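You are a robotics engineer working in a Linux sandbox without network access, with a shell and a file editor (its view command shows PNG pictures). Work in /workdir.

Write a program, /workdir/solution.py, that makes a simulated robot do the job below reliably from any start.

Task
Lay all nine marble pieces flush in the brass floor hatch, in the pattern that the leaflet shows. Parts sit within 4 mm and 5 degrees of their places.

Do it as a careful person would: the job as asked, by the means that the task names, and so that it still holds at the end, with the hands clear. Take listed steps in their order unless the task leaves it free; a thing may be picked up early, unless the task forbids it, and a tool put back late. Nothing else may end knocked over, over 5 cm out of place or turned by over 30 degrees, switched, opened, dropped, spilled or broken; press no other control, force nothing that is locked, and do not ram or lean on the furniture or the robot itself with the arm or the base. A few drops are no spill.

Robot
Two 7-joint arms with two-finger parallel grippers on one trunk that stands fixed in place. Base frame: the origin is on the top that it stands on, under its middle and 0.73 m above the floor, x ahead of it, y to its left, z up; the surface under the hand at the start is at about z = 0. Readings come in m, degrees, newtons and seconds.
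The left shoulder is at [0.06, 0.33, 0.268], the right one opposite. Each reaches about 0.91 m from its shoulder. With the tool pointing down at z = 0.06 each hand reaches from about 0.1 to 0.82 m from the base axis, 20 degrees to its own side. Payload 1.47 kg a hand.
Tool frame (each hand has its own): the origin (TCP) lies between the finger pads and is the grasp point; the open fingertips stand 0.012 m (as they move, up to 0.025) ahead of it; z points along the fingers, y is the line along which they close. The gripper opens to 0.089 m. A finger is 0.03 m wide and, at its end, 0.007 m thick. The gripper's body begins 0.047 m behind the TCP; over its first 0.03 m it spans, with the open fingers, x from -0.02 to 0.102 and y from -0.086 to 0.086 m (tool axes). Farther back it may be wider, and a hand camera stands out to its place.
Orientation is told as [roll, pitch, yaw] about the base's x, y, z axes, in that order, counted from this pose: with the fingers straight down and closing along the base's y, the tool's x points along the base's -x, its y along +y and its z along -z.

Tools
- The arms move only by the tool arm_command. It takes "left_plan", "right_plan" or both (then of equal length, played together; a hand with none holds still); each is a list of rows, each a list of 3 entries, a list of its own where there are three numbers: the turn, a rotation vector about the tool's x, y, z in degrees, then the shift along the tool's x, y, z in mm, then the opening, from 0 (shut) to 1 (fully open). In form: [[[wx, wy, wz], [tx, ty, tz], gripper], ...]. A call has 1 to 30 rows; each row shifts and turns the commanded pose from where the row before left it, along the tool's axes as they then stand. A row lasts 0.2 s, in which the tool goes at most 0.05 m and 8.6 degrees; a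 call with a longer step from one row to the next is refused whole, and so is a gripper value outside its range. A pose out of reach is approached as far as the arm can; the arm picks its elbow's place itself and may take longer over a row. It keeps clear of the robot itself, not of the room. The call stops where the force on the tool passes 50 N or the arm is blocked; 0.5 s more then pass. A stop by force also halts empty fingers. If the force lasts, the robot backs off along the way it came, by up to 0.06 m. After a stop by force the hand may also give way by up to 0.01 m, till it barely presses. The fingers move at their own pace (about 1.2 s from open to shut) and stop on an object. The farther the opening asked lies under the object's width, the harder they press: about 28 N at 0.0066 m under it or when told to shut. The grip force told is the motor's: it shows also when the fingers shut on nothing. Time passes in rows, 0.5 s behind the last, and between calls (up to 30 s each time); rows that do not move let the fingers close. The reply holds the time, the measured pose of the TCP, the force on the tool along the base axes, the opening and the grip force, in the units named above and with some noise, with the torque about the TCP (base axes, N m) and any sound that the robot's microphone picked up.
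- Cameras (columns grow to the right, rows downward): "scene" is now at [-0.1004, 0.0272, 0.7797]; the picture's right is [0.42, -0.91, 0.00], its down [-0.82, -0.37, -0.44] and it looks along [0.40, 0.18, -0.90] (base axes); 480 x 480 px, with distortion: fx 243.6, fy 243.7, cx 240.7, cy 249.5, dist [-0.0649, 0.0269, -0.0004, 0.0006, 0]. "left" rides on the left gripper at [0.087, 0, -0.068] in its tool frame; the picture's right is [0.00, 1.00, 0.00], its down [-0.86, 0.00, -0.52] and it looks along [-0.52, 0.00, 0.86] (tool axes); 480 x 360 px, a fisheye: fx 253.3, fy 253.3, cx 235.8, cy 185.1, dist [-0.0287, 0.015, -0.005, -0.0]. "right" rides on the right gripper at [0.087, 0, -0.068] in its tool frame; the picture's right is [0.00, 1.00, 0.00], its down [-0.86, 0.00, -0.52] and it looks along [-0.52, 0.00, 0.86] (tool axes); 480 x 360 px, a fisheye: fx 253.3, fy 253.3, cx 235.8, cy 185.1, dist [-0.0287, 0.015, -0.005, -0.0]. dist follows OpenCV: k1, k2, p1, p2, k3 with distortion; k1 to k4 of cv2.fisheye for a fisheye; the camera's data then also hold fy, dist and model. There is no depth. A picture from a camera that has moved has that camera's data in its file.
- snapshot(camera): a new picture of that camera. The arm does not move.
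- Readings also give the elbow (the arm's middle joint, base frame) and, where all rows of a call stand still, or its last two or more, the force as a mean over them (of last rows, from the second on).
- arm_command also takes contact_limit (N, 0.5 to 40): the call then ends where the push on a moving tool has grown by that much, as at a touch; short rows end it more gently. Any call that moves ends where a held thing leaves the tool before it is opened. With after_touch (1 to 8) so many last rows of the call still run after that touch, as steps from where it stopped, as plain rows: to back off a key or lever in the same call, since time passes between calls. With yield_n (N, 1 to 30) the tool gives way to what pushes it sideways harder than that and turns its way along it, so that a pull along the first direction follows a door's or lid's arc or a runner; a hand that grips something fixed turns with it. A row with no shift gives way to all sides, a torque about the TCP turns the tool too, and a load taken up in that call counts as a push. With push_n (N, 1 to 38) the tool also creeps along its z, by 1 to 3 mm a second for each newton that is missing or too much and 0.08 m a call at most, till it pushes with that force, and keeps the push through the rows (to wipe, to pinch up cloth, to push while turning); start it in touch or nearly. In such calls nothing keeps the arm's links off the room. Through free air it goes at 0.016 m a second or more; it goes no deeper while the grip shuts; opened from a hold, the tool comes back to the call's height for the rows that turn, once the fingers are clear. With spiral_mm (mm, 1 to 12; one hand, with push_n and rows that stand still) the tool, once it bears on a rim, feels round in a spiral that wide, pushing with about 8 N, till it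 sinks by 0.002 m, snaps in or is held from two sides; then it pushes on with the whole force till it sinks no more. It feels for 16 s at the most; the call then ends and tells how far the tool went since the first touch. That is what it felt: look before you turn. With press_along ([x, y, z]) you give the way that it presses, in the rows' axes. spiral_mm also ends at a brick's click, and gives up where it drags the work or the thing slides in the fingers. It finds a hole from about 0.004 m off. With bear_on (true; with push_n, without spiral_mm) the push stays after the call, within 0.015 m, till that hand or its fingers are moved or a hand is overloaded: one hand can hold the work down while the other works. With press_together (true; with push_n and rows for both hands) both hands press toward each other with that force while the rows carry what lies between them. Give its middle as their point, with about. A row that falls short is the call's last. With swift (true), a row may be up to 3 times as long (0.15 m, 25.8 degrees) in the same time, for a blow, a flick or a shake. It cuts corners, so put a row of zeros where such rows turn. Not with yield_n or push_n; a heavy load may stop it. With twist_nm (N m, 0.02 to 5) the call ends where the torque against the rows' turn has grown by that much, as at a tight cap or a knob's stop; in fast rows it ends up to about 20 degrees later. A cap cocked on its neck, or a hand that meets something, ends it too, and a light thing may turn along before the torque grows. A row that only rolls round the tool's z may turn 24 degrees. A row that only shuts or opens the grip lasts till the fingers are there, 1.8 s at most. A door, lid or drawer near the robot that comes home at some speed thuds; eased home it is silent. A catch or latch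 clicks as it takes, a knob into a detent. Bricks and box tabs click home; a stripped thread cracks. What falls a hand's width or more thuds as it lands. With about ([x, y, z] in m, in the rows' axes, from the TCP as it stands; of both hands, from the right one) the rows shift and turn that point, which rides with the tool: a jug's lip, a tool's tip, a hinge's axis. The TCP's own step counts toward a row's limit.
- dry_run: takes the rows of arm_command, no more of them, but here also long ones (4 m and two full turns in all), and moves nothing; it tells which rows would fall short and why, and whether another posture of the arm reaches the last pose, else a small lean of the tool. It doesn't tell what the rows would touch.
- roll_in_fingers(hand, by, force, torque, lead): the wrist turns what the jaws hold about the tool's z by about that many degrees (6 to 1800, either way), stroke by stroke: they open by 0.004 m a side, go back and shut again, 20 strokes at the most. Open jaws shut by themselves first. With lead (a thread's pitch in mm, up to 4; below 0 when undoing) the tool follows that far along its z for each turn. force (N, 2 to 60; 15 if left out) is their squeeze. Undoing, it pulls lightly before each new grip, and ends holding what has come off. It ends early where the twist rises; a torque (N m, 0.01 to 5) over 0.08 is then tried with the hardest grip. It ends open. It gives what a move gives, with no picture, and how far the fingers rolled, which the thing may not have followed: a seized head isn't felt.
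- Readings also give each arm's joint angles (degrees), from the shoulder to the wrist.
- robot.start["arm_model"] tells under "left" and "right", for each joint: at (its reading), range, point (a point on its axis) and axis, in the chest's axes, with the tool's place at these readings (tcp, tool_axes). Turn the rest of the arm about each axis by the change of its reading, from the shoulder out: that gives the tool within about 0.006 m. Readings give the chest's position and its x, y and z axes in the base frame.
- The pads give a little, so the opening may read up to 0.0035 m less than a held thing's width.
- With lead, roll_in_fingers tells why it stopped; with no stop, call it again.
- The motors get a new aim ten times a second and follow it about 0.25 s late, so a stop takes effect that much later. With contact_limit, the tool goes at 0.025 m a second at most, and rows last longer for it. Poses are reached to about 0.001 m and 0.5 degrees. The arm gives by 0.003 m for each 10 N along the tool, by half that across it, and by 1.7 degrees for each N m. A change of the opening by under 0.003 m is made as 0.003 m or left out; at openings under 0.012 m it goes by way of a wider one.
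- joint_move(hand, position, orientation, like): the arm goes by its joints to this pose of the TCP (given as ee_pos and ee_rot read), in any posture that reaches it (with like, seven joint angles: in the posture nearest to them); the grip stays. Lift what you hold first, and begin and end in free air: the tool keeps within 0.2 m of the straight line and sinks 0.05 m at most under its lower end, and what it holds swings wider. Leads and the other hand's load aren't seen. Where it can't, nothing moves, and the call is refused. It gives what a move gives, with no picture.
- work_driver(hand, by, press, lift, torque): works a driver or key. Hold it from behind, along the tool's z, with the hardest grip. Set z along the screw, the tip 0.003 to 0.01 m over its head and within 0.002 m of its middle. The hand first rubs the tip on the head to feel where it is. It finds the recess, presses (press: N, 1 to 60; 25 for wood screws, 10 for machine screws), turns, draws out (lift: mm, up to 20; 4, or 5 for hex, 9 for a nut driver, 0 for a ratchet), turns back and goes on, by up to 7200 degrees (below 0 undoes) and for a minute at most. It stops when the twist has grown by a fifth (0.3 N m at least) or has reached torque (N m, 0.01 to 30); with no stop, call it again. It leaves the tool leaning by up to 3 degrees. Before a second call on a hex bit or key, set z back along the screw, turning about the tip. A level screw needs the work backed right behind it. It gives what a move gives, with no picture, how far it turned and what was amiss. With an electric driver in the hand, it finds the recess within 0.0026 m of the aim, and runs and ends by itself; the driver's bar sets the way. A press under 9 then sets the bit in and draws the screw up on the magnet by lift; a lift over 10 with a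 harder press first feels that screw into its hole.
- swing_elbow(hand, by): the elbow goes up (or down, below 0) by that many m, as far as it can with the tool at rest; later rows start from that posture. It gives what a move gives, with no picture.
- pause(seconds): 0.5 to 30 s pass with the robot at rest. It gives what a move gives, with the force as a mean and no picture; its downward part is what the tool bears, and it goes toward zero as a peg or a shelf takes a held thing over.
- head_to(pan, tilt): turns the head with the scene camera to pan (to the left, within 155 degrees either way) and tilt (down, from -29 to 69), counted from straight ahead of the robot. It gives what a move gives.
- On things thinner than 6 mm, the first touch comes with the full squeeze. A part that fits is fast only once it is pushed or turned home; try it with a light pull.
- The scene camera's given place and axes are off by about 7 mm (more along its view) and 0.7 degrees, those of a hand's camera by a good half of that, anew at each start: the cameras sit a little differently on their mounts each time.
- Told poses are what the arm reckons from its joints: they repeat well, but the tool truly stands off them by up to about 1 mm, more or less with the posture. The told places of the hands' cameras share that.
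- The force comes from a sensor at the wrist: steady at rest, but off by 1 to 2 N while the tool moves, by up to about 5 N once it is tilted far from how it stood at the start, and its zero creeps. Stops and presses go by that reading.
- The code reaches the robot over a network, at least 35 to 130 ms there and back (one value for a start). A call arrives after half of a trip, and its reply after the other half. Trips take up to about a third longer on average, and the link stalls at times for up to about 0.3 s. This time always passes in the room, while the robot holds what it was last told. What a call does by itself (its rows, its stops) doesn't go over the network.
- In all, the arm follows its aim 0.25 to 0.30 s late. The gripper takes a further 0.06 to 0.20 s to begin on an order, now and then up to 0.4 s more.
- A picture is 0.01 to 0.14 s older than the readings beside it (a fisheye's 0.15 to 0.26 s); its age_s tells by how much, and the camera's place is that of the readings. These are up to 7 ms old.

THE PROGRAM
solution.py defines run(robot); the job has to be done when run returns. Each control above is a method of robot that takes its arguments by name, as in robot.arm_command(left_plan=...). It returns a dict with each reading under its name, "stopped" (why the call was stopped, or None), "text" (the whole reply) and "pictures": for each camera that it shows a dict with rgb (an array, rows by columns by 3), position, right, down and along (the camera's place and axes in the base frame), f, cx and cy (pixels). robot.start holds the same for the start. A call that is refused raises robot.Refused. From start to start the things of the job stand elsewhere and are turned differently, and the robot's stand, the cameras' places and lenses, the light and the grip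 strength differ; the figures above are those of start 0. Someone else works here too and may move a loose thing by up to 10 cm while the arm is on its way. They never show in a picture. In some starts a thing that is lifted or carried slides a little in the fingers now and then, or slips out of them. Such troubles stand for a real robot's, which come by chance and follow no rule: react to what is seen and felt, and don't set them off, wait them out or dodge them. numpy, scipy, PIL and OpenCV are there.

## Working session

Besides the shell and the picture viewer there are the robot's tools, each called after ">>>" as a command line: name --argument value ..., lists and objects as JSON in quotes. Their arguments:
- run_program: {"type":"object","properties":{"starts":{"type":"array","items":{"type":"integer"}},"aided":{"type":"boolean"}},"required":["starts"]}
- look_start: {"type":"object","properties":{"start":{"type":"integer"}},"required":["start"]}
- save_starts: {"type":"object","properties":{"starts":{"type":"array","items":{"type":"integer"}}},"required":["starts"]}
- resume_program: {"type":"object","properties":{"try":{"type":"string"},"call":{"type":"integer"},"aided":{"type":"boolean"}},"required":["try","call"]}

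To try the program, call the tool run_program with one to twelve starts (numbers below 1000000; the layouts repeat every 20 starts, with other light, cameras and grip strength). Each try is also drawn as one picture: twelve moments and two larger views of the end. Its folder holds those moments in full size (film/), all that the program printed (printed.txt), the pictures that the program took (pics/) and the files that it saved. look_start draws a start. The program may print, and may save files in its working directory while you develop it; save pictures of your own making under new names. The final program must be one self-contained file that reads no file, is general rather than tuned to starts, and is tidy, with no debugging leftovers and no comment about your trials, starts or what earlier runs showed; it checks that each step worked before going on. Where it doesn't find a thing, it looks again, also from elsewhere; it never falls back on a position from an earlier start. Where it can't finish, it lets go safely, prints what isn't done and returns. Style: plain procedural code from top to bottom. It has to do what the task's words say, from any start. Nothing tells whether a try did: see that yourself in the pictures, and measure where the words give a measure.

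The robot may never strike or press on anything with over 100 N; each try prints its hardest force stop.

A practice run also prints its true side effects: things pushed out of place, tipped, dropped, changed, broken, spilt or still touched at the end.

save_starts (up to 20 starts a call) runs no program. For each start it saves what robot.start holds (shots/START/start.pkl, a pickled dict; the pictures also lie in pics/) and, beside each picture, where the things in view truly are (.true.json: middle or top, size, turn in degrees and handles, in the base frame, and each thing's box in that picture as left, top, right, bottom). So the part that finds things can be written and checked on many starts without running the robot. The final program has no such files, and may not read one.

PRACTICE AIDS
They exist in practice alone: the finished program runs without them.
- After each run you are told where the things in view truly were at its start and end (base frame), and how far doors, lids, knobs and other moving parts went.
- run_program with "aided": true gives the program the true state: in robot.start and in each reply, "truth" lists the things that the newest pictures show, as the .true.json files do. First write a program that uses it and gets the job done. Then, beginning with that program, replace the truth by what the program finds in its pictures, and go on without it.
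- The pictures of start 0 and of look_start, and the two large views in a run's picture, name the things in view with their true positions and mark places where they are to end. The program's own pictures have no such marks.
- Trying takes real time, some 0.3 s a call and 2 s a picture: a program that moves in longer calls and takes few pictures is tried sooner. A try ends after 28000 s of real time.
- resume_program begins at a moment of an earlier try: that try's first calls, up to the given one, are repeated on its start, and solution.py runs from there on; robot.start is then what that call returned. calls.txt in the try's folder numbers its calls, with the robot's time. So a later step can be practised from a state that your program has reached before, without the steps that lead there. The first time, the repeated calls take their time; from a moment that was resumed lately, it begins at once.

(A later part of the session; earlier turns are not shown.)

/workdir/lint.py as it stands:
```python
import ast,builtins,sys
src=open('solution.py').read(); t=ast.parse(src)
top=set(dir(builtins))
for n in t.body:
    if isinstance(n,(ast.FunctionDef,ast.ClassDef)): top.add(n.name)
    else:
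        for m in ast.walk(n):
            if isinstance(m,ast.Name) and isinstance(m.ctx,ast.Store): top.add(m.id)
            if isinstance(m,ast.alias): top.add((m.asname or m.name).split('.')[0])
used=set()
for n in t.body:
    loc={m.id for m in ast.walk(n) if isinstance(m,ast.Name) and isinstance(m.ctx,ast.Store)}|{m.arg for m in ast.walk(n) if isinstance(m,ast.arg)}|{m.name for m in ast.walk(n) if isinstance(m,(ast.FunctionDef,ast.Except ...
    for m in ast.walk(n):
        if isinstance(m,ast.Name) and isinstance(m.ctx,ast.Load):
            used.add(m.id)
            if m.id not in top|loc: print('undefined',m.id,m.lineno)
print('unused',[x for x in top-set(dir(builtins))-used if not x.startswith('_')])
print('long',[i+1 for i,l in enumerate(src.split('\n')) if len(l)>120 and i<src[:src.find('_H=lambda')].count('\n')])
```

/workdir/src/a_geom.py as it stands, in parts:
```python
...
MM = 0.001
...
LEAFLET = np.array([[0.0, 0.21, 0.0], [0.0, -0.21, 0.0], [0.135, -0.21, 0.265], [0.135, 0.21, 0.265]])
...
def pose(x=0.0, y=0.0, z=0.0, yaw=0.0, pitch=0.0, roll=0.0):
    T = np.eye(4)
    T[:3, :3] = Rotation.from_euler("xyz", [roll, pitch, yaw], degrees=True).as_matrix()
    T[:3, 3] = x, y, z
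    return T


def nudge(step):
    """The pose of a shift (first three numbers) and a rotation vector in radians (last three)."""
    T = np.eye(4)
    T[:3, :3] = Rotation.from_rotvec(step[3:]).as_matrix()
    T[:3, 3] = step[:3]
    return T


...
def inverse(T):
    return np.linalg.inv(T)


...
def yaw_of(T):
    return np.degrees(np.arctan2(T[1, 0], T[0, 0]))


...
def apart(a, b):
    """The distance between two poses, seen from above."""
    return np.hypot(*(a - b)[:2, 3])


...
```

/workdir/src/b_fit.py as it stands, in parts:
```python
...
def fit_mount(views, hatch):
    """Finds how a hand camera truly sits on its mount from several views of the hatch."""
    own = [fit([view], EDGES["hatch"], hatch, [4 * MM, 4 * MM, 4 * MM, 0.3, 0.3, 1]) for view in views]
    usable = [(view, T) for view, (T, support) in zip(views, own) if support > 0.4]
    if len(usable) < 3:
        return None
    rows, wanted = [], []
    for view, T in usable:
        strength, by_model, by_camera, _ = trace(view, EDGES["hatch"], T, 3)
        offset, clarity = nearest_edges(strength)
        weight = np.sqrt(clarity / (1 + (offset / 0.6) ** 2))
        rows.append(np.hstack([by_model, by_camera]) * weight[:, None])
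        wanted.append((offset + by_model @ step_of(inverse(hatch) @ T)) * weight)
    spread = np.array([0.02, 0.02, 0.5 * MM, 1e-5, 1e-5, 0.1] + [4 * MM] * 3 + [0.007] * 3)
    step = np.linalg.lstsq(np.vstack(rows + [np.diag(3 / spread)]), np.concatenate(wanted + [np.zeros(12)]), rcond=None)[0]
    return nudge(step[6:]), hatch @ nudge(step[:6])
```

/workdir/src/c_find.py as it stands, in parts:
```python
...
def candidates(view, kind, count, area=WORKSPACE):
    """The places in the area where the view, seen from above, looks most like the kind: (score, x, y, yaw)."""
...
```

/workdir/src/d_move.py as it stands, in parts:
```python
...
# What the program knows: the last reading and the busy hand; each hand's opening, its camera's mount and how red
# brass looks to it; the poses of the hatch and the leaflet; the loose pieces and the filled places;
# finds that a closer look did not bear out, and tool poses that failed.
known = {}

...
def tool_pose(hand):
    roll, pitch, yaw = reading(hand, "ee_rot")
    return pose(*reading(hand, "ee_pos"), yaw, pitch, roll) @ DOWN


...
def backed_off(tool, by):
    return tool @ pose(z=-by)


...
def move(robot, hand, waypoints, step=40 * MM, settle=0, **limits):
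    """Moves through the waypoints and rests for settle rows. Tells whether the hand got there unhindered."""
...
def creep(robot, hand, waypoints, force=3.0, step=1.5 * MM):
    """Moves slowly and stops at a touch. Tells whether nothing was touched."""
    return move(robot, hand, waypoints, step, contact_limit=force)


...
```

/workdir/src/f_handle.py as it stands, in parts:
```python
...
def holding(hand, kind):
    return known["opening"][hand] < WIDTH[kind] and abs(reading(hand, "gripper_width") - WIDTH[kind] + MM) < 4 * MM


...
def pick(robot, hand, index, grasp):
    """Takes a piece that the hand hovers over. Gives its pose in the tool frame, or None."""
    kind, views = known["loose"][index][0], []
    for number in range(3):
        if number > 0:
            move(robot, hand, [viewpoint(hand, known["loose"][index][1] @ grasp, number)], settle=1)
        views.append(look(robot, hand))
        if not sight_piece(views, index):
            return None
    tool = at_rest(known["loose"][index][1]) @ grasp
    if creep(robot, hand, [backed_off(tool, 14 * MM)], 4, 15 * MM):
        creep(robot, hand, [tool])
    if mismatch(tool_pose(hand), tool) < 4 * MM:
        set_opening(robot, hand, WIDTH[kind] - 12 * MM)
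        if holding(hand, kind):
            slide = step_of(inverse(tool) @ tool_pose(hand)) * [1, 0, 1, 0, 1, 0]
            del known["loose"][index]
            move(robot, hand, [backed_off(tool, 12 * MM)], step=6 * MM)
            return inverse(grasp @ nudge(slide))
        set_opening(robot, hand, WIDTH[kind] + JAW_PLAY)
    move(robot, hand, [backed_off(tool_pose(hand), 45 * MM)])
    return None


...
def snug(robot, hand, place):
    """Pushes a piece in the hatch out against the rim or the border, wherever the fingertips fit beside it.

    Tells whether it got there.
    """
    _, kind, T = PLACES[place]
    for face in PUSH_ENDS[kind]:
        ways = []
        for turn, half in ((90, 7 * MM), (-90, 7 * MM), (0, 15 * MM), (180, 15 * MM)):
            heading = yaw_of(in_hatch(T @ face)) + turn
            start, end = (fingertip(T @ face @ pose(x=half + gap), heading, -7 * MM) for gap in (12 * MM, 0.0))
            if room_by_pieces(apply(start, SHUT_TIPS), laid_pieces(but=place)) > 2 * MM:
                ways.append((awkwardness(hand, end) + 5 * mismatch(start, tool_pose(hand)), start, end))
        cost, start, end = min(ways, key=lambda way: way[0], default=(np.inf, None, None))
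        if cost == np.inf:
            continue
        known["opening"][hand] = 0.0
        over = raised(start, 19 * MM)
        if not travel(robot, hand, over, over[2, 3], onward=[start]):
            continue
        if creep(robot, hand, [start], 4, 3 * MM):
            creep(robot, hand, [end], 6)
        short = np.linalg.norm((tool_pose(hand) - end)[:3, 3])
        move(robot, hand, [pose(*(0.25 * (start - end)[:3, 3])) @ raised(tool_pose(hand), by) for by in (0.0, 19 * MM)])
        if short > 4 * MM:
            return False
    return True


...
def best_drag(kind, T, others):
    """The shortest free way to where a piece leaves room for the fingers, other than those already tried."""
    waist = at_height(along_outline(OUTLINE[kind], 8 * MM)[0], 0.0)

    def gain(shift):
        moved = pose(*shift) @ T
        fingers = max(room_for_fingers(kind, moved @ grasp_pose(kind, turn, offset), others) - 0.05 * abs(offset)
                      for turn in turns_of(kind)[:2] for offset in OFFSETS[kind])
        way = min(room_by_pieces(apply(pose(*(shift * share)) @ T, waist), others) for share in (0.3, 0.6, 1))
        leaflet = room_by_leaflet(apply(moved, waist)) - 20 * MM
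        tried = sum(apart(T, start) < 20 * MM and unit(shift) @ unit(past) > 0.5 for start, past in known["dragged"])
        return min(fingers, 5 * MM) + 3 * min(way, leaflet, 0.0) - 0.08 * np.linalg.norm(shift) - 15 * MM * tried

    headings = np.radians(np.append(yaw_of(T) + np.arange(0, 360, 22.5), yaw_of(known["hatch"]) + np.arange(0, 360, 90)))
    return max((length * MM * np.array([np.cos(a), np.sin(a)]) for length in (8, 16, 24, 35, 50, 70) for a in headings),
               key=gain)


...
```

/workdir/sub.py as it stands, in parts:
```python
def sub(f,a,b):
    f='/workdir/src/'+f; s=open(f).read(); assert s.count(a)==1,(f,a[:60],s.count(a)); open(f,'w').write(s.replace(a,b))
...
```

```bash
cd /workdir; cat src/c_find.py src/e_survey.py
```

```text
# ---------------------------------------------------------------- finding things

WORKSPACE = np.array([[0.0, -0.5], [0.64, 0.72]])
CELL = 2 * MM


def likeness(kind, rgb):
    """A value that is higher by 1 or more on a thing of this kind than on what lies round it."""
    tone = np.sqrt(np.maximum(rgb, 0) + 10)
    if kind == "hatch":
        return (tone[..., 1] - tone[..., 2]) / 1.5
    if kind == "white":
        return tone.min(-1) / 1.3
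    if kind == "black":
        return -tone.max(-1) / 1.3
    return (tone[..., 0] - tone[..., 1]) / 0.8


def probes(kind):
    """Pairs of points just inside and just outside the outline of a kind."""
    outline = RIM_OUTER * SQUARE if kind == "hatch" else OUTLINE[kind]
    spacing, gap = {"hatch": (20 * MM, 5 * MM), "strip": (10 * MM, 3 * MM)}.get(kind, (8 * MM, 3 * MM))
    points, sides = along_outline(outline, spacing, 5 * MM)
    normals = side_normals(outline)[sides]
    return at_height(points - gap * normals, 0.0), at_height(points + gap * normals, 0.0)


def contrast(view, kind, T):
    """The share of a piece's outline along which the view shows the right step in colour."""
    inner, outer = (to_pixels(view, apply(T, p + [0, 0, THICK / 2]))[:, None] for p in probes(kind))
    seen = (sample(view["clear"], inner, cv2.INTER_NEAREST) & sample(view["clear"], outer, cv2.INTER_NEAREST)) > 0
    step = likeness(kind, sample(view["image"], inner)) - likeness(kind, sample(view["image"], outer))
    return float(np.mean(np.clip(step, -0.5, 1) * seen))


def shade(view, kind, T):
    """The typical tone of a piece's top, or None where little of it is in view."""
    points = np.vstack([probes(kind)[0] * scale for scale in (0.4, 0.8)]) + [0, 0, THICK / 2]
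    pixels = to_pixels(view, apply(T, points))[:, None]
    seen = sample(view["clear"], pixels, cv2.INTER_NEAREST)[:, 0] > 0
    return np.median(np.sqrt(sample(view["image"], pixels)[seen, 0] + 10), 0) if seen.mean() > 0.3 else None


def has_colour(view, kind, T):
    """Whether the view shows the kind's colour at that pose: amber is redder than brass, the tiles are grey."""
    tone = shade(view, kind, T)
    if tone is None:
        return False
    if kind in ("strip", "diamond"):
        return tone[0] / tone[1] > view["brass"] + 0.045
    pale = tone.mean() > 0.85 * np.sqrt(np.median(view["image"][view["clear"] > 0]) + 10)
    return np.ptp(tone) < 2.4 and pale == (kind == "white")


def candidates(view, kind, count, area=WORKSPACE):
    """The places in the area where the view, seen from above, looks most like the kind: (score, x, y, yaw)."""
    pad = 64
    xs, ys = (np.arange(low - pad * CELL, high + pad * CELL, CELL) for low, high in area.T)
    pixels = to_pixels(view, np.stack(np.broadcast_arrays(xs[:, None], ys, RIM_TOP), -1))
    seen = sample(view["clear"], pixels, cv2.INTER_NEAREST) > 0
    value = np.where(seen, likeness(kind, sample(view["image"], pixels)), np.nan).astype(np.float32)
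    shape = (len(xs) - 2 * pad, len(ys) - 2 * pad)
    best, best_yaw = np.zeros(shape, np.float32), np.zeros(shape)
    period, step = {"hatch": (90, 3), "strip": (360, 4), "diamond": (90, 15)}.get(kind, (360, 10))
    for yaw in range(0, period, step):
        inner, outer = (np.rint(apply(pose(yaw=yaw), p)[:, :2] / CELL).astype(int) + pad for p in probes(kind))
        score = np.zeros(shape, np.float32)
        for (a, b), (c, d) in zip(inner, outer):
            difference = value[a:a + shape[0], b:b + shape[1]] - value[c:c + shape[0], d:d + shape[1]]
            score += np.clip(cv2.patchNaNs(difference, 0.0), -0.5, 1)
        best_yaw[score > best] = yaw
        best = np.maximum(best, score)
    best = cv2.GaussianBlur(best / len(inner), (0, 0), 0.7)
    found = []
    for _ in range(count):
        i, j = np.unravel_index(np.argmax(best), shape)
        if best[i, j] > 0.45:
            found.append((float(best[i, j]), xs[i + pad], ys[j + pad], best_yaw[i, j]))
        cv2.circle(best, (int(j), int(i)), 14, 0, -1)
    return found


def find_hatch(view):
    """The pose of the middle of the hatch's rim, with its x axis as near to straight ahead as may be."""
    for score, x, y, yaw in candidates(view, "hatch", 1):
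        if score > 0.6:
            return pose(x, y, RIM_TOP, wrap(yaw, 90))
    return None


def find_leaflet(view):
    """The pose of the middle of the leaflet's foot, from the pale sheet's outline round its drawings."""
    along, up = np.linspace(0.05, 0.95, 9), LEAFLET[3] - LEAFLET[0]
    spots = [(u, v) for u in along for v in (0, 1)] + [(u, v) for u in (0, 1) for v in along]
    outward = np.array([[(u == 1) - 1.0 * (u == 0), (v == 1) - 1.0 * (v == 0)] for u, v in spots]) * [0.02, 0.03]
    inner, outer = (LEAFLET[0] + (np.array(spots) + sign * outward) @ [LEAFLET[1] - LEAFLET[0], up] for sign in (-0.6, 1))
    drawings = LEAFLET[0] + np.array([[u, v] for u in (0.14, 0.38, 0.62, 0.86) for v in (0.2, 0.62)]) @ [
        LEAFLET[1] - LEAFLET[0], up]
    tone = np.sqrt(view["image"] + 10)
    bright = tone.sum(2)
    warm = cv2.GaussianBlur(tone[..., 0] - tone[..., 2], (0, 0), 2)
    warm -= np.median(warm)
    feet = np.array([[x, y, 0] for x in np.arange(0.3, 0.75, 0.006) for y in np.arange(-0.3, 0.6, 0.008)])
    best = (0.45, None)
    for yaw in range(-36, 37, 3):
        spots_in, spots_out, spots_drawn = (to_pixels(view, feet[:, None] + apply(pose(yaw=yaw), p))
                                            for p in (inner, outer, drawings))
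        score = 0.7 * np.clip((sample(bright, spots_in) - sample(bright, spots_out)) / 3, -0.5, 1).mean(1)
        score += 0.3 * np.clip(sample(warm, spots_drawn), 0, 1).mean(1)
        if score.max() > best[0]:
            best = (score.max(), pose(*feet[np.argmax(score)], yaw))
    return best[1]


def support_of(fitted):
    return fitted[1]


def level_pose(T, z):
    return pose(T[0, 3], T[1, 3], z, yaw_of(T))


def fit_piece(views, kind, guess, shift=3 * MM, any_way_round=False):
    """Fits a loose piece, which may lie flat or lean on something. Gives its pose and support."""
    turns = {"strip": (0, 180), "diamond": (0,)}.get(kind, (0, 90, 180, 270)) if any_way_round else (0,)
    doubt = [shift, shift, 3 * MM, 10, 4, 2] if kind == "strip" else [shift, shift, 3 * MM, 9, 9, 5]
    first = max((fit(views, EDGES[kind], guess @ pose(yaw=turn), doubt) for turn in turns), key=support_of)
    leaning, support = max(first, fit(views, EDGES[kind], first[0], doubt), key=support_of)
    flat = fit(views, EDGES[kind], level_pose(leaning, leaning[2, 3]), [1.5 * MM, 1.5 * MM, 3 * MM, 0, 0, 1.5])
    # What leans stands on the table or higher, and rises by at least the thickness of a board.
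    underside = apply(leaning, at_height(OUTLINE[kind], -THICK / 2))[:, 2]
    if np.ptp(underside) > 6 * MM and underside.min() > -3 * MM and support > support_of(flat) + 0.04:
        return leaning, support
    return flat


def gap_between(a, b):
    """The width of the gap between two convex outlines; below 0 where they overlap."""
    def beyond(first, second):
        normals = side_normals(first)
        return ((second @ normals.T).min(0) - (first * normals).sum(1)).max()
    return max(beyond(a, b), beyond(b, a))


def footprint(kind, T):
    outline = apply(T, at_height(OUTLINE[kind], 0.0))[:, :2]
    return outline if T[2, 2] > 0 else outline[::-1]


def find_pieces(views, kind, count, taken, area=WORKSPACE):
    """Up to count pieces of a kind, best first, that do not coincide with any of the taken (kind, pose)."""
    guesses = []
    for score, x, y, yaw in sorted((c for view in views for c in candidates(view, kind, count + 5, area)), reverse=True):
        guess = pose(x, y, RIM_TOP - THICK / 2, yaw)
        if not any(apart(guess, other) < 8 * MM for other in guesses + [T for k, T in taken if k == kind]):
            guesses.append(guess)
    scored = []
    for guess in guesses[:2 * count + 4]:
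        T, support = fit_piece(views, kind, guess, 4 * MM, any_way_round=True)
        colour = max(contrast(view, kind, T) * has_colour(view, kind, T) for view in views)
        if support > 0.6 and colour > 0.55 and -2 * MM < T[2, 3] < 50 * MM:
            scored.append((support + colour, T))
    found = []
    for _, T in sorted(scored, key=lambda s: -s[0]):
        others = taken + [(kind, other) for other in found]
        if all(gap_between(footprint(kind, T), footprint(k, other)) > -6 * MM or T[2, 3] > other[2, 3] + 7 * MM
               for k, other in others):
            found.append(T)
    return found[:count]


# ---------------------------------------------------------------- getting to know the table

# The leaflet's steps: the kind of piece and its places in the hatch's frame.
STEPS = [("strip", [pose(62.5 * MM, 0, -THICK / 2, 90), pose(-62.5 * MM, 0, -THICK / 2, -90)]),
         ("strip", [pose(0, 62.5 * MM, -THICK / 2, 180), pose(0, -62.5 * MM, -THICK / 2, 0)]),
         ("white", [pose(25 * MM, -25 * MM, -THICK / 2, -90), pose(-25 * MM, 25 * MM, -THICK / 2, 90)]),
         ("black", [pose(25 * MM, 25 * MM, -THICK / 2, 0), pose(-25 * MM, -25 * MM, -THICK / 2, 180)]),
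         ("diamond", [pose(0, 0, -THICK / 2, 45)])]
PLACES = [(step, kind, T) for step, (kind, poses) in enumerate(STEPS) for T in poses]
HATCH_DOUBT = [1.5 * MM, 1.5 * MM, 0.7 * MM, 0.1, 0.1, 0.5]


def in_hatch(T):
    """The base frame's pose of a pose in the hatch's frame."""
    return level_pose(known["hatch"], RIM_TOP) @ T


def laid_pieces(but=None):
    return [(PLACES[place][1], in_hatch(PLACES[place][2])) for place in known["laid"] if place != but]


def missing(kind):
    """How many pieces of the kind are neither laid nor known to lie somewhere."""
    return sum(k == kind for _, k, _ in PLACES) - sum(k == kind for k, _ in laid_pieces() + known["loose"])


def spot_hatch(robot):
    """Finds the hatch and the leaflet with the head camera, turning the head if need be."""
    for pan, tilt in ((20, 62), (40, 55), (0, 55), (-25, 55), (15, 40)):
        known["reading"] = robot.head_to(pan=pan, tilt=tilt)
        view = look_from_head(robot)
        hatch, leaflet = find_hatch(view), find_leaflet(view)
        if hatch is not None:
            known["hatch"] = hatch
            known["leaflet"] = pose(hatch[0, 3] + 0.15, hatch[1, 3]) if leaflet is None else leaflet
            if leaflet is not None:
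                break
    return known["hatch"] is not None


def follow_hatch(view):
    """Measures the hatch anew, searching the whole view if it has been moved. Tells whether it was seen."""
    T, support = fit([view], EDGES["hatch"], known["hatch"], HATCH_DOUBT)
    if support < 0.6:
        guess = find_hatch(view)
        if guess is None:
            return False
        guess = guess @ pose(yaw=90 * round(wrap(yaw_of(known["hatch"]) - yaw_of(guess)) / 90))
        T, support = fit([view], EDGES["hatch"], guess, [4 * MM, 4 * MM, 3 * MM, 0.1, 0.1, 2])
    if support > 0.5:
        known["hatch"] = level_pose(T, T[2, 3])
    return support > 0.5


def measure_leaflet(views):
    guesses = [known["leaflet"] @ pose(x, y) for x in np.arange(-0.06, 0.061, 0.015) for y in (-0.03, 0, 0.03)]
    T, support = max((fit(views, EDGES["leaflet"], guess, [8 * MM, 10 * MM, 0, 0, 0, 3]) for guess in guesses),
                     key=support_of)
    if support > 0.55:
        known["leaflet"] = T


def calibrate(robot, hand):
    """Measures the hand camera's mount on the hatch. Tells whether the views then agree."""
    take_turn(robot, hand)
    known["mount"][hand], views = np.eye(4), []
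    for heading, height in ((45, 0.2), (0, 0.1), (90, 0.09), (135, 0.15)):
        x, y, _ = known["hatch"][:3, 3]
        if travel(robot, hand, upright(x, y, height, SIDE[hand] * heading), height):
            views.append(look(robot, hand))
            if len(views) == 1 and not follow_hatch(views[0]):
                return False
    result = fit_mount(views, level_pose(known["hatch"], RIM_TOP))
    if result is None:
        return False
    mount, hatch = result
    views = [dict(view, pose=view["pose"] @ mount) for view in views]
    known["mount"][hand], known["hatch"] = mount, level_pose(hatch, RIM_TOP)
    measure_leaflet(views)
    floor = shade(views[0], "white", in_hatch(pose(z=-THICK / 2)))
    known["brass"][hand] = BRASS_REDNESS if floor is None else floor[0] / floor[1]
    fits = [fit([view], EDGES["hatch"], hatch, HATCH_DOUBT)[0] for view in views]
    return max(apart(T, hatch) for T in fits) < 1.5 * MM


def around(T, radius=0.16):
    return T[:2, 3] + np.array([[-radius], [radius]])


def false_finds():
    """The finds that a closer look has twice not borne out."""
    return [(kind, T) for i, (kind, T) in enumerate(known["doubted"])
            if any(k == kind and apart(T, other) < 15 * MM for k, other in known["doubted"][:i])]


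def note_pieces(views, area=WORKSPACE):
    """Adds the missing pieces that the views show to the loose ones."""
    for kind in OUTLINE:
        if missing(kind) > 0:
            found = find_pieces(views, kind, missing(kind), laid_pieces() + known["loose"] + false_finds(), area)
            known["loose"] += [(kind, T) for T in found]


def look_from(robot, hand, stations):
    """Views from those of the stations that the hand can get to."""
    take_turn(robot, hand)
    known["opening"][hand] = FULL_OPENING
    views = [look(robot, hand) for station in stations if travel(robot, hand, station, min(0.2, station[2, 3]))]
    if not views:
        park(robot, hand)
    return views


def survey(robot, hand, shift=0.0):
    """Looks over the hand's side of the table from three places."""
    side = SIDE[hand]
    stations = [upright(x + shift, known["hatch"][1, 3] + side * (out - 2 * shift), 0.26, side * 90, 20)
                for x, out in ((0.33, 0.17), (0.27, 0.3), (0.33, 0.43))]
    note_pieces(look_from(robot, hand, stations))


def look_around(robot, hand, T):
    """Looks at the table round a pose from two sides."""
    x, y = np.clip(T[0, 3], 0.24, known["leaflet"][0, 3] - 0.06), T[1, 3]
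    stations = [upright(x, y, 0.17, SIDE[hand] * heading) for heading in (135, 45)]
    note_pieces(look_from(robot, hand, stations), around(T))


def search(robot, kind):
    """Looks for the missing pieces of a kind from more and more places, beginning under the busy hand."""
    busy = known["busy"]
    for T in (tool_pose(busy), known["hatch"]):
        if missing(kind) > 0:
            look_around(robot, busy, T)
    for shift in (0.0, 0.05, -0.05):
        for hand in (known["busy"], OTHER[known["busy"]]):
            if missing(kind) > 0:
                survey(robot, hand, shift)
    if missing(kind) > 0:
        known["doubted"] = []
        park(robot, known["busy"])
        note_pieces([look_from_head(robot)])
```

```bash
cd /workdir; cat p; echo; cat ev; echo; cat hooks.py watch.py build.sh; W=220 ./p 017 8 285 315
```

```text
#!/bin/bash
# p RUN START [from] [to]
grep -v '^ *$' /workdir/runs/$1_start$2/printed.txt | sed -e 's/stopped in row [0-9]* (\(left\|right\) hand): //' -e 's/the force on the tool changed by as much as was asked.*/TOUCH/' -e 's/ r-\?0.0 p-\?0.0//g' | cut -c1-${W:-190} | sed -n "${3:-1},${4:-\$}p"

#!/bin/bash
# ev RUN : notable events of each try
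for d in /workdir/runs/$1_start*; do s=${d##*start}; echo "== $s"; /workdir/p $1 $s | grep -E "left the tool|dry |set_aside|drag|END|search|Traceback|Error|seat.*False|press_home.*False|snug.*False|pick.*None|best_plan.*None|sight_held.*None|follow_hatch.*False|calibrate.*False|Not done|refused|arm_command" | grep -v "TOUCH" | cut -c1-${W:-150} | awk '/ dry /{n++; if(n>6) next} {print}'; done



# ---- development recorder
import pickle as _pk, time as _tm, traceback as _tb, sys as _sys
_LOG=[]; _N=[0]; _TRUTH=[None]
_KIND={'amber border strip':'strip','white marble tile':'white','black marble tile':'black','amber diamond':'diamond','floor hatch':'hatch','leaflet':'leaflet'}
def _d(T):
    if isinstance(T,np.ndarray) and T.shape==(4,4):
        if T[2,2]<0: T=T@DOWN
        e=Rotation.from_matrix(T[:3,:3]).as_euler('xyz',degrees=True)
        return '[%.1f %.1f %.1f|y%.1f r%.1f p%.1f]'%(*(T[:3,3]*1000),e[2],e[0],e[1])
    if isinstance(T,dict): return 'view%s'%T.get('n','') if 'image' in T else '{'+', '.join('%s:%s'%(k,_d(v)) for k,v in T.items())+'}'
    if isinstance(T,(list,tuple)): return '('+', '.join(_d(x) for x in T)+')'
    if isinstance(T,(float,np.floating)): return '%.4g'%T
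    if isinstance(T,np.ndarray): return str(np.round(T,4).tolist()) if T.size<4 else 'arr'
    if hasattr(T,'Refused'): return ''
    return str(T)
class _Rob:
    def __init__(s,r): s.r=r; s.start=r.start; s.Refused=r.Refused
    def __getattr__(s,name):
        def f(**kw):
            out=getattr(s.r,name)(**kw); _N[0]+=1
            if name=='snapshot':
                h=kw['camera']
                _LOG.append(dict(n=_N[0],hand=h,tag=_sys._getframe(2).f_code.co_name,pic=out['pictures'][h],truth=out.get('truth'),r={k:v for k,v in known['reading'].items() if k not in('pictures','text','truth')},
                    known=_pk.loads(_pk.dumps({k:v for k,v in known.items() if k!='reading'}))))
                if out.get('truth'):
                    now={}
                    for t in out['truth']:
                        if t['name'] in _KIND: now[(_KIND[t['name']],tuple(t['centre']),t['yaw'],t['tilt'])]=1
                    if _TRUTH[0] is None: _TRUTH[0]={}
                    new=[k for k in now if k not in _TRUTH[0]]; _TRUTH[0].update(now)
                    if new: print('   #%d TRUTH'%_N[0],new)
            elif name=='dry_run':
                if 'fall short' in out['text']: print('   #%d dry'%_N[0],out['text'][:200])
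            elif name in('arm_command','joint_move'):
                h=kw.get('hand') or ('left' if 'left_plan' in kw else 'right')
                if out['stopped'] or 'sound' in out['text'] or 'heard' in out['text'] or 'fall short' in out['text'] or 'fell short' in out['text']:
                    print('   #%d'%_N[0],name,h,out[h+'_ee_pos'],'w',out[h+'_gripper_width'],'F',out[h+'_wrist_force'],(out['stopped'] or '')[:110],[l for l in out['text'].split('\n') if 'sound' in l or 'heard' in l or 'short' in l])
            return out
        return f
def _watch(name,after=None):
    g=globals()[name]
    def f(*a,**k):
        r=g(*a,**k)
        print('#%d'%_N[0],name,_d([x for x in a if not isinstance(x,_Rob)]),'->',_d(r),after() if after else '')
        return r
    globals()[name]=f
_make=make_view
def make_view(*a,**k):
    return dict(_make(*a,**k),n=_N[0])
for _n,_a in _WATCH: 
    if _n in globals(): _watch(_n,_a)
_run=run
def run(robot):
    t=_tm.time()
    try: _run(_Rob(robot))
    except Exception: print(_tb.format_exc())
    print('END calls',_N[0],'real',round(_tm.time()-t),'laid',known['laid'])
    for l in _LOG: l['pic']=dict(l['pic'],rgb=cv2.imencode('.png',l['pic']['rgb'])[1])
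    _pk.dump(_LOG,open('log.pkl','wb'))
    print(' '*3000)

_H=lambda:_d(inverse(in_hatch(np.eye(4)))@tool_pose(known['busy']))
_WATCH=[('spot_hatch',lambda:_d([known['hatch'],known['leaflet']])),('calibrate',lambda:_d([known['mount'],known['hatch'],known['leaflet']])),('note_pieces',lambda:_d(known['loose'])),
 ('sight_piece',lambda:_d(_PF[0])),('pick',None),('sight_held',None),('follow_hatch',lambda:_d(known['hatch'])),('best_plan',None),('lay',lambda:_d(known['laid'])),('set_aside',lambda:_d(known['loose'][-1:])),
 ('seat',None),('press_home',None),('snug',None),('search',None),('inspect',lambda:_d(known['laid'])),
 ('creep',lambda:_H()+' w%.4f'%reading(known['busy'],'gripper_width')+str(reading(known['busy'],'wrist_force'))),('drag_clear',None),('best_drag',None),('raise_elbow',lambda:str(reading(known['busy'],'joint angles'))),('advance',lambda:'='*20)]
_PF=[None]; _fp=fit_piece
def fit_piece(*a,**k):
    _PF[0]=_fp(*a,**k); return _PF[0]
_wr=wrench
def wrench(h):
    w=_wr(h); print('      w',_H(),np.round(w,2).tolist()); return w
#!/bin/bash
cd /workdir; cat src/[a-z]_*.py > solution.py
if [ "$1" = dev ]; then cat watch.py hooks.py >> solution.py; fi
python3 -m py_compile solution.py && wc -l solution.py
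#418 note_pieces ((view415, view418), arr) -> None ((diamond, [252.4 -106.9 14.2|y-3.2 r-8.6 p15.4]))
#418 search (diamond) -> None 
#418 best_plan ((0), (8)) -> (0, right, [0.0 0.0 23.9|y0.0], 8) 
#421 sight_piece ((view421), 0) -> True ([255.6 -105.6 22.8|y-0.2], 0.9539)
#423 sight_piece ((view421, view423), 0) -> True ([255.5 -105.3 16.7|y-0.4], 0.7328)
#425 sight_piece ((view421, view423, view425), 0) -> True ([255.6 -105.5 16.5|y-0.3], 0.7784)
#426 creep (right, ([255.6 -105.5 53.9|y-0.3]), 4, 0.015) -> True [3.8 -224.9 31.3|y4.3 r-0.1 p-0.1] w0.0363[-0.2, -0.4, 0.6]
#427 creep (right, ([255.6 -105.5 39.9|y-0.3])) -> True [4.1 -224.8 18.3|y3.8 r0.0 p-0.1] w0.0363[-0.3, -0.1, 0.5]
#429 pick (right, 0, [0.0 0.0 23.9|y0.0]) -> [0.6 0.0 24.3|y0.0 r0.0 p0.1] 
#432 raise_elbow (right) -> None [-146.1, 31.8, 154.8, 171.6, -20.7, 39.5, -151.5]
   #435 TRUTH [('diamond', (0.271, 0.12, 0.05), 131.0, 0)]
#435 sight_held (view435, diamond, [0.6 0.0 24.3|y0.0 r0.0 p0.1]) -> [1.3 -0.3 24.5|y0.1 r-0.0 p-1.8] 
#435 follow_hatch (view435) -> True [269.7 119.6 22.6|y-4.3]
   #437 TRUTH [('diamond', (0.27, 0.119, 0.035), 131.0, 2)]
#437 sight_held (view437, diamond, [1.3 -0.3 24.5|y0.1 r-0.0 p-1.8]) -> [1.5 -0.5 24.4|y0.3 r-0.2 p-1.6] 
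#437 follow_hatch (view437) -> True [269.4 119.6 22.4|y-4.3]
      w [-0.5 -1.4 35.5|y-134.5 r-0.5 p1.4] [-0.4, 0.2, 0.1, -0.02, -0.1, 0.0]
#439 creep (right, ([268.2 117.7 48.8|y-139.0 r-0.1 p1.6])) -> True [-1.4 -1.9 27.3|y-135.0 r-0.2 p1.8] w0.0265[-0.7, -0.1, 0.1]
      w [-1.5 -1.9 27.2|y-134.4 r0.3 p1.6] [-0.4, 0.0, -0.1, 0.02, -0.09, -0.01]
#440 seat (right, diamond, [268.2 117.7 48.8|y-139.0 r-0.1 p1.6]) -> True 
#445 creep (right, ([269.4 119.6 64.2|y-138.7], [269.4 119.6 54.2|y-138.7]), 4, 0.005) -> True [-0.3 -0.4 31.1|y-134.5 r-0.3 p0.0] w0.0000[-0.3, 0.1, 0.6]
#446 creep (right, ([269.4 119.6 42.7|y-138.7]), 10) -> True [0.1 0.9 24.2|y-134.5 r0.1 p0.0] w0.0000[-1.8, -2.2, 7.5]
#447 press_home (right, 8) -> True 
#447 snug (right, 8) -> True 
#447 lay (right, diamond, [0.6 0.0 24.3|y0.0 r0.0 p0.1], 8) -> None (1, 0, 2, 3, 5, 4, 7, 6, 8)
#447 advance () -> None ====================
   #450 TRUTH [('diamond', (0.27, 0.119, 0.014), 132.0, 0)]
#456 follow_hatch (view456) -> True [269.6 118.9 22.5|y-4.5]
#456 inspect () -> None (1, 0, 2, 3, 5, 4, 7, 6, 8)
#459 raise_elbow (right) -> None [-174.7, 53.8, 139.8, 134.3, -31.5, 91.7, -112.3]
All nine pieces are laid.
```

```bash
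cd /workdir; W=260 ./p 017 8 | awk '{ if (match($0,/#[0-9]+/)) { n=substr($0,RSTART+1,RLENGTH-1)+0; if (n>=288 && n<=330) print } }'; echo; W=240 ./p 017 9 | awk '{ if (match($0,/#[0-9]+/)) { n=substr($0,RSTART+1,RLENGTH-1)+0; if (n>=120 && n<=175) print } }'; sed -n 290,310p runs/017_start8/calls.txt | cut -c1-250
```

```text
   #289 TRUTH [('strip', (0.265, 0.056, 0.014), -4.0, 0), ('white', (0.294, 0.091, 0.014), -94.0, 0)]
#289 sight_piece ((view289), 1) -> True ([346.6 -147.3 15.4|y-142.3], 0.8803)
#291 sight_piece ((view289, view291), 1) -> True ([347.0 -147.5 16.2|y-142.5], 0.778)
#293 sight_piece ((view289, view291, view293), 1) -> True ([347.4 -147.2 16.0|y-142.3], 0.7767)
#294 creep (left, ([347.4 -147.2 51.9|y37.7]), 4, 0.015) -> True [97.2 -258.6 29.1|y42.1 r0.1 p-0.3] w0.0597[0.1, 0.4, 0.2]
#295 creep (left, ([347.4 -147.2 37.9|y37.7])) -> True [97.6 -259.3 15.7|y42.1 r0.1 p0.2] w0.0597[0.1, 0.2, 0.0]
   #297 arm_command left [0.3479, -0.147, 0.0497] w 0.0374 F [0.2, 0.3, -0.2] the held thing left the tool; the commanded pose is now the measured one []
#297 pick (left, 1, [0.0 0.0 21.9|y180.0]) -> [-0.4 -0.0 21.9|y180.0 r0.0 p0.2] 
#301 creep (left, ([244.3 96.6 64.2|y-4.1], [244.3 96.6 54.2|y-4.1]), 4, 0.005) -> True [-23.9 -24.1 32.9|y0.2 r0.2 p0.0] w0.0000[0.1, 0.3, 0.0]
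#302 creep (left, ([244.3 96.6 42.7|y-4.1]), 10) -> True [-24.0 -23.6 19.9|y0.2 r-0.5 p0.2] w0.0000[0.2, 0.2, 0.1]
#303 press_home (left, 7) -> False 
#303 lay (left, black, [-0.4 -0.0 21.9|y180.0 r0.0 p0.2], 7) -> None (1, 0, 2, 3, 5, 4)
#303 advance () -> None ====================
   #306 TRUTH [('black', (0.349, -0.146, 0.016), -142.0, 0)]
#309 note_pieces ((view306, view309), arr) -> None ((black, [167.2 -152.3 14.5|y-64.1]), (diamond, [255.2 -105.7 14.9|y0.2]))
#315 note_pieces ((view312, view315), arr) -> None ((black, [167.2 -152.3 14.5|y-64.1]), (diamond, [255.2 -105.7 14.9|y0.2]))
#318 raise_elbow (left) -> None [-150.9, 47.4, 166.6, 158.8, -10.4, 68.1, -111.0]
#327 raise_elbow (left) -> None [-163.7, 51.1, 164.5, 153.0, 8.0, 75.1, -85.6]
#330 note_pieces ((view321, view324, view330)) -> None ((black, [167.2 -152.3 14.5|y-64.1]), (diamond, [255.2 -105.7 14.9|y0.2]))

   #120 TRUTH [('strip', (0.377, 0.129, 0.05), 94.0, 0)]
#120 sight_held (view120, strip, [0.3 0.0 23.9|y0.0 r0.0 p-0.2]) -> [1.0 -0.6 24.2|y0.2] 
#120 follow_hatch (view120) -> True [317.0 126.4 22.0|y4.1]
   #122 TRUTH [('strip', (0.376, 0.131, 0.034), 94.0, 0)]
#122 sight_held (view122, strip, [1.0 -0.6 24.2|y0.2]) -> [1.8 -0.5 23.9|y0.2 r0.0 p0.1] 
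#122 follow_hatch (view122) -> True [316.8 126.0 22.2|y4.0]
#124 creep (left, ([376.6 132.0 48.5|y94.3 r0.0 p-0.1])) -> True [60.1 1.8 26.4|y90.3 r-0.4 p-0.1] w0.0245[0.1, 0.2, -0.9]
#125 seat (left, strip, [376.6 132.0 48.5|y94.3 r0.0 p-0.1]) -> True 
#130 creep (left, ([377.2 130.3 64.2|y94.3], [377.2 130.3 54.2|y94.3]), 4, 0.005) -> True [60.8 -0.4 31.9|y90.3 r0.1 p0.0] w0.0000[-0.1, 0.3, 0.7]
   #131 arm_command left [0.3776, 0.1298, 0.0464] w 0.0 F [0.0, 0.2, 0.5] TOUCH
#131 creep (left, ([377.2 130.3 42.7|y94.3]), 10) -> False [60.9 -0.5 24.4|y90.3 r0.1 p0.0] w0.0000[0.0, 0.2, 0.5]
#132 press_home (left, 0) -> True 
#135 creep (left, ([349.3 128.3 39.2|y94.0]), 4, 0.003) -> True [32.1 -0.1 17.4|y89.8 r0.1 p0.0] w0.0000[0.0, 0.3, 0.4]
   #136 arm_command left [0.3547, 0.1286, 0.0392] w 0.0 F [0.0, 0.2, 0.3] TOUCH
#136 creep (left, ([361.2 129.1 39.2|y94.0]), 6) -> False [38.0 -0.1 17.2|y90.2 r0.1 p0.0] w0.0000[0.0, 0.2, 0.3]
#137 snug (left, 0) -> False 
#137 lay (left, strip, [0.3 0.0 23.9|y0.0 r0.0 p-0.2], 0) -> None (1)
#137 advance () -> None ====================
   #140 TRUTH [('strip', (0.374, 0.131, 0.014), 94.0, 0)]
#143 note_pieces ((view140, view143), arr) -> None ((white, [210.9 -55.4 15.6|y-18.1]), (white, [356.9 -26.1 15.9|y17.3]), (black, [156.1 -168.2 5.7|y169.8]), (black, [383.1 -149.6 14.8|y28.8]), (diamond, [288.1 -47.8 16.4|y16.6]), (strip, 
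#143 search (strip) -> None 
#147 creep (left, ([377.2 130.3 64.2|y94.2], [377.2 130.3 54.2|y94.2]), 4, 0.005) -> True [60.2 0.1 32.0|y90.1 r0.1 p-0.1] w0.0000[0.1, 0.1, 0.4]
#148 creep (left, ([377.2 130.3 42.7|y94.2]), 10) -> True [61.2 -0.6 24.1|y90.2 r0.1 p0.0] w0.0000[-3.3, 2.0, 8.8]
#149 press_home (left, 0) -> True 
#152 creep (left, ([349.3 128.3 39.2|y94.0]), 4, 0.003) -> True [32.4 0.1 17.4|y89.7 r0.2 p-0.1] w0.0000[0.0, 0.1, 0.3]
   #153 arm_command left [0.3551, 0.1287, 0.0392] w 0.0 F [-0.1, 0.1, 0.2] TOUCH
#153 creep (left, ([361.2 129.1 39.2|y94.0]), 6) -> False [38.4 -0.0 17.2|y90.0 r-0.1 p0.0] w0.0000[-0.1, 0.1, 0.2]
#154 snug (left, 0) -> False 
#154 advance () -> None ====================
   #157 TRUTH [('strip', (0.376, 0.131, 0.014), 94.0, 0)]
#160 note_pieces ((view157, view160), arr) -> None ((white, [210.9 -55.4 15.6|y-18.1]), (white, [356.9 -26.1 15.9|y17.3]), (black, [156.1 -168.2 5.7|y169.8]), (black, [383.1 -149.6 14.8|y28.8]), (diamond, [288.1 -47.8 16.4|y16.6]), (strip, 
#160 search (strip) -> None 
#165 creep (left, ([377.2 130.3 64.2|y-86.1], [377.2 130.3 54.2|y-86.1]), 4, 0.005) -> True [61.1 0.3 31.6|y-90.1 r0.2 p0.2] w0.0000[-0.2, 0.1, 0.2]
   #166 arm_command left [0.377, 0.1308, 0.0462] w 0.0 F [0.1, 0.0, 0.7] TOUCH
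#166 creep (left, ([377.2 130.3 42.7|y-86.1]), 10) -> False [60.4 0.6 24.2|y-90.1 r0.2 p0.1] w0.0000[0.1, 0.0, 0.7]
#167 press_home (left, 0) -> True 
#170 creep (left, ([349.3 128.3 39.2|y-86.0]), 4, 0.003) -> True [32.6 -0.0 17.4|y-89.9 r-0.2 p-0.5] w0.0000[0.1, 0.0, 0.2]
#171 creep (left, ([361.2 129.1 39.2|y-86.0]), 6) -> True [43.7 0.4 17.6|y-89.9 r0.1 p0.1] w0.0000[-0.6, 0.0, 0.4]
#172 snug (left, 0) -> True 
#172 advance () -> None ====================
#172 best_plan ((5, 6), (2, 3)) -> (5, left, [0.0 0.0 23.9|y0.0], 2) 
   #175 TRUTH [('strip', (0.379, 0.131, 0.014), 94.0, 0)]
#175 sight_piece ((view175), 5) -> True ([399.7 329.1 16.0|y-90.2], 0.8595)
290 409.5 s arm_command
291 409.5 s snapshot
292 411.3 s arm_command
293 411.4 s snapshot
294 413.3 s arm_command
295 415.8 s arm_command
296 417.2 s arm_command
297 418.5 s arm_command
298 418.6 s dry_run
299 421.3 s arm_command
300 422.9 s arm_command
301 424.4 s arm_command
302 426.8 s arm_command
303 427.6 s arm_command
304 427.7 s dry_run
305 432.8 s arm_command
306 432.8 s snapshot
307 432.9 s dry_run
308 436.1 s arm_command
309 436.2 s snapshot
310 437.6 s dry_run
```

```bash
cd /workdir; cat sub.py; cat > e1.py <<'EOF'
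from sub import *
sub('src/f_handle.py','''            del known["loose"][index]
            move(robot, hand, [backed_off(tool, 12 * MM)], step=6 * MM)
            return inverse(grasp @ nudge(slide))
        set_opening''','''            move(robot, hand, [backed_off(tool, 12 * MM)], step=6 * MM)
            if holding(hand, kind):
                del known["loose"][index]
                return inverse(grasp @ nudge(slide))
        set_opening''')
sub('src/f_handle.py','''        if creep(robot, hand, [start], 4, 3 * MM):
            creep(robot, hand, [end], 6)
''','''        if creep(robot, hand, [start], 4, 3 * MM):
            for _ in range(3):
                if creep(robot, hand, [end], 6) or apart(tool_pose(hand), end) < 2 * MM:
                    break
''')
sub('src/f_handle.py','''    headings = np.radians(np.append(yaw_of(T) + np.arange(0, 360, 22.5), yaw_of(known["hatch"]) + np.arange(0, 360, 90)))
    return max((length * MM * np.array([np.cos(a), np.sin(a)]) for length in (8, 16, 24, 35, 50, 70) for a in headings),
               key=gain)
''','''    headings = np.append(yaw_of(T) + np.arange(0, 360, 22.5), yaw_of(known["hatch"]) + np.arange(0, 360, 90))
    shifts = [length * MM * pose(yaw=heading)[:2, 0] for length in (8, 16, 24, 35, 50, 70) for heading in headings]
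    return max(shifts, key=gain)
''')
sub('src/b_fit.py','''    step = np.linalg.lstsq(np.vstack(rows + [np.diag(3 / spread)]), np.concatenate(wanted + [np.zeros(12)]), rcond=None)[0]
''','''    rows, wanted = np.vstack(rows + [np.diag(3 / spread)]), np.concatenate(wanted + [np.zeros(12)])
    step = np.linalg.lstsq(rows, wanted, rcond=None)[0]
''')
sub('src/c_find.py','''    along, up = np.linspace(0.05, 0.95, 9), LEAFLET[3] - LEAFLET[0]
''','''    along, sheet = np.linspace(0.05, 0.95, 9), LEAFLET[[1, 3]] - LEAFLET[0]
''')
sub('src/c_find.py','''    inner, outer = (LEAFLET[0] + (np.array(spots) + sign * outward) @ [LEAFLET[1] - LEAFLET[0], up] for sign in (-0.6, 1))
    drawings = LEAFLET[0] + np.array([[u, v] for u in (0.14, 0.38, 0.62, 0.86) for v in (0.2, 0.62)]) @ [
        LEAFLET[1] - LEAFLET[0], up]
''','''    inner, outer = (LEAFLET[0] + (np.array(spots) + sign * outward) @ sheet for sign in (-0.6, 1))
    drawings = LEAFLET[0] + np.array([[u, v] for u in (0.14, 0.38, 0.62, 0.86) for v in (0.2, 0.62)]) @ sheet
''')
sub('src/c_find.py','''    guesses = []
    for score, x, y, yaw in sorted((c for view in views for c in candidates(view, kind, count + 5, area)), reverse=True):
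''','''    spots = [spot for view in views for spot in candidates(view, kind, count + 5, area)]
    guesses = []
    for _, x, y, yaw in sorted(spots, reverse=True):
''')
sub('src/d_move.py','''# brass looks to it; the poses of the hatch and the leaflet; the loose pieces and the filled places;
# finds that a closer look did not bear out, and tool poses that failed.
''','''# brass looks to it; the poses of the hatch and the leaflet; the loose pieces and the filled places;
# finds that a closer look did not bear out, tool poses that failed, and the drags and presses already made.
''')
EOF
python3 e1.py; ./build.sh; python3 lint.py; ./build.sh dev
```

```text
def sub(f,a,b):
    f='/workdir/src/'+f; s=open(f).read(); assert s.count(a)==1,(f,a[:60],s.count(a)); open(f,'w').write(s.replace(a,b))
def between(f,a,z,b):
    f='/workdir/src/'+f; s=open(f).read(); i=s.index(a); j=s.index(z,i) if z else len(s); open(f,'w').write(s[:i]+b+s[j:])
1420 solution.py
unused ['run']
long [325, 424, 481, 1293]
1494 solution.py
Traceback (most recent call last):
  File "/workdir/e1.py", line 2, in <module>
    sub('src/f_handle.py','''            del known["loose"][index]
    ~~~^^^^^^^^^^^^^^^^^^^^^^^^^^^^^^^^^^^^^^^^^^^^^^^^^^^^^^^^^^^
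                move(robot, hand, [backed_off(tool, 12 * MM)], step=6 * MM)
                ^^^^^^^^^^^^^^^^^^^^^^^^^^^^^^^^^^^^^^^^^^^^^^^^^^^^^^^^^^^
    ...<4 lines>...
                    return inverse(grasp @ nudge(slide))
                    ^^^^^^^^^^^^^^^^^^^^^^^^^^^^^^^^^^^^
            set_opening''')
            ^^^^^^^^^^^^^^^
  File "/workdir/sub.py", line 2, in sub
    f='/workdir/src/'+f; s=open(f).read(); assert s.count(a)==1,(f,a[:60],s.count(a)); open(f,'w').write(s.replace(a,b))
                           ~~~~^^^
FileNotFoundError: [Errno 2] No such file or directory: '/workdir/src/src/f_handle.py'
```

```bash
cd /workdir; sed -i "s#'src/#'#" e1.py; python3 e1.py; ./build.sh; python3 lint.py; ./build.sh dev
```

```text
1424 solution.py
unused ['run']
long []
1498 solution.py
```

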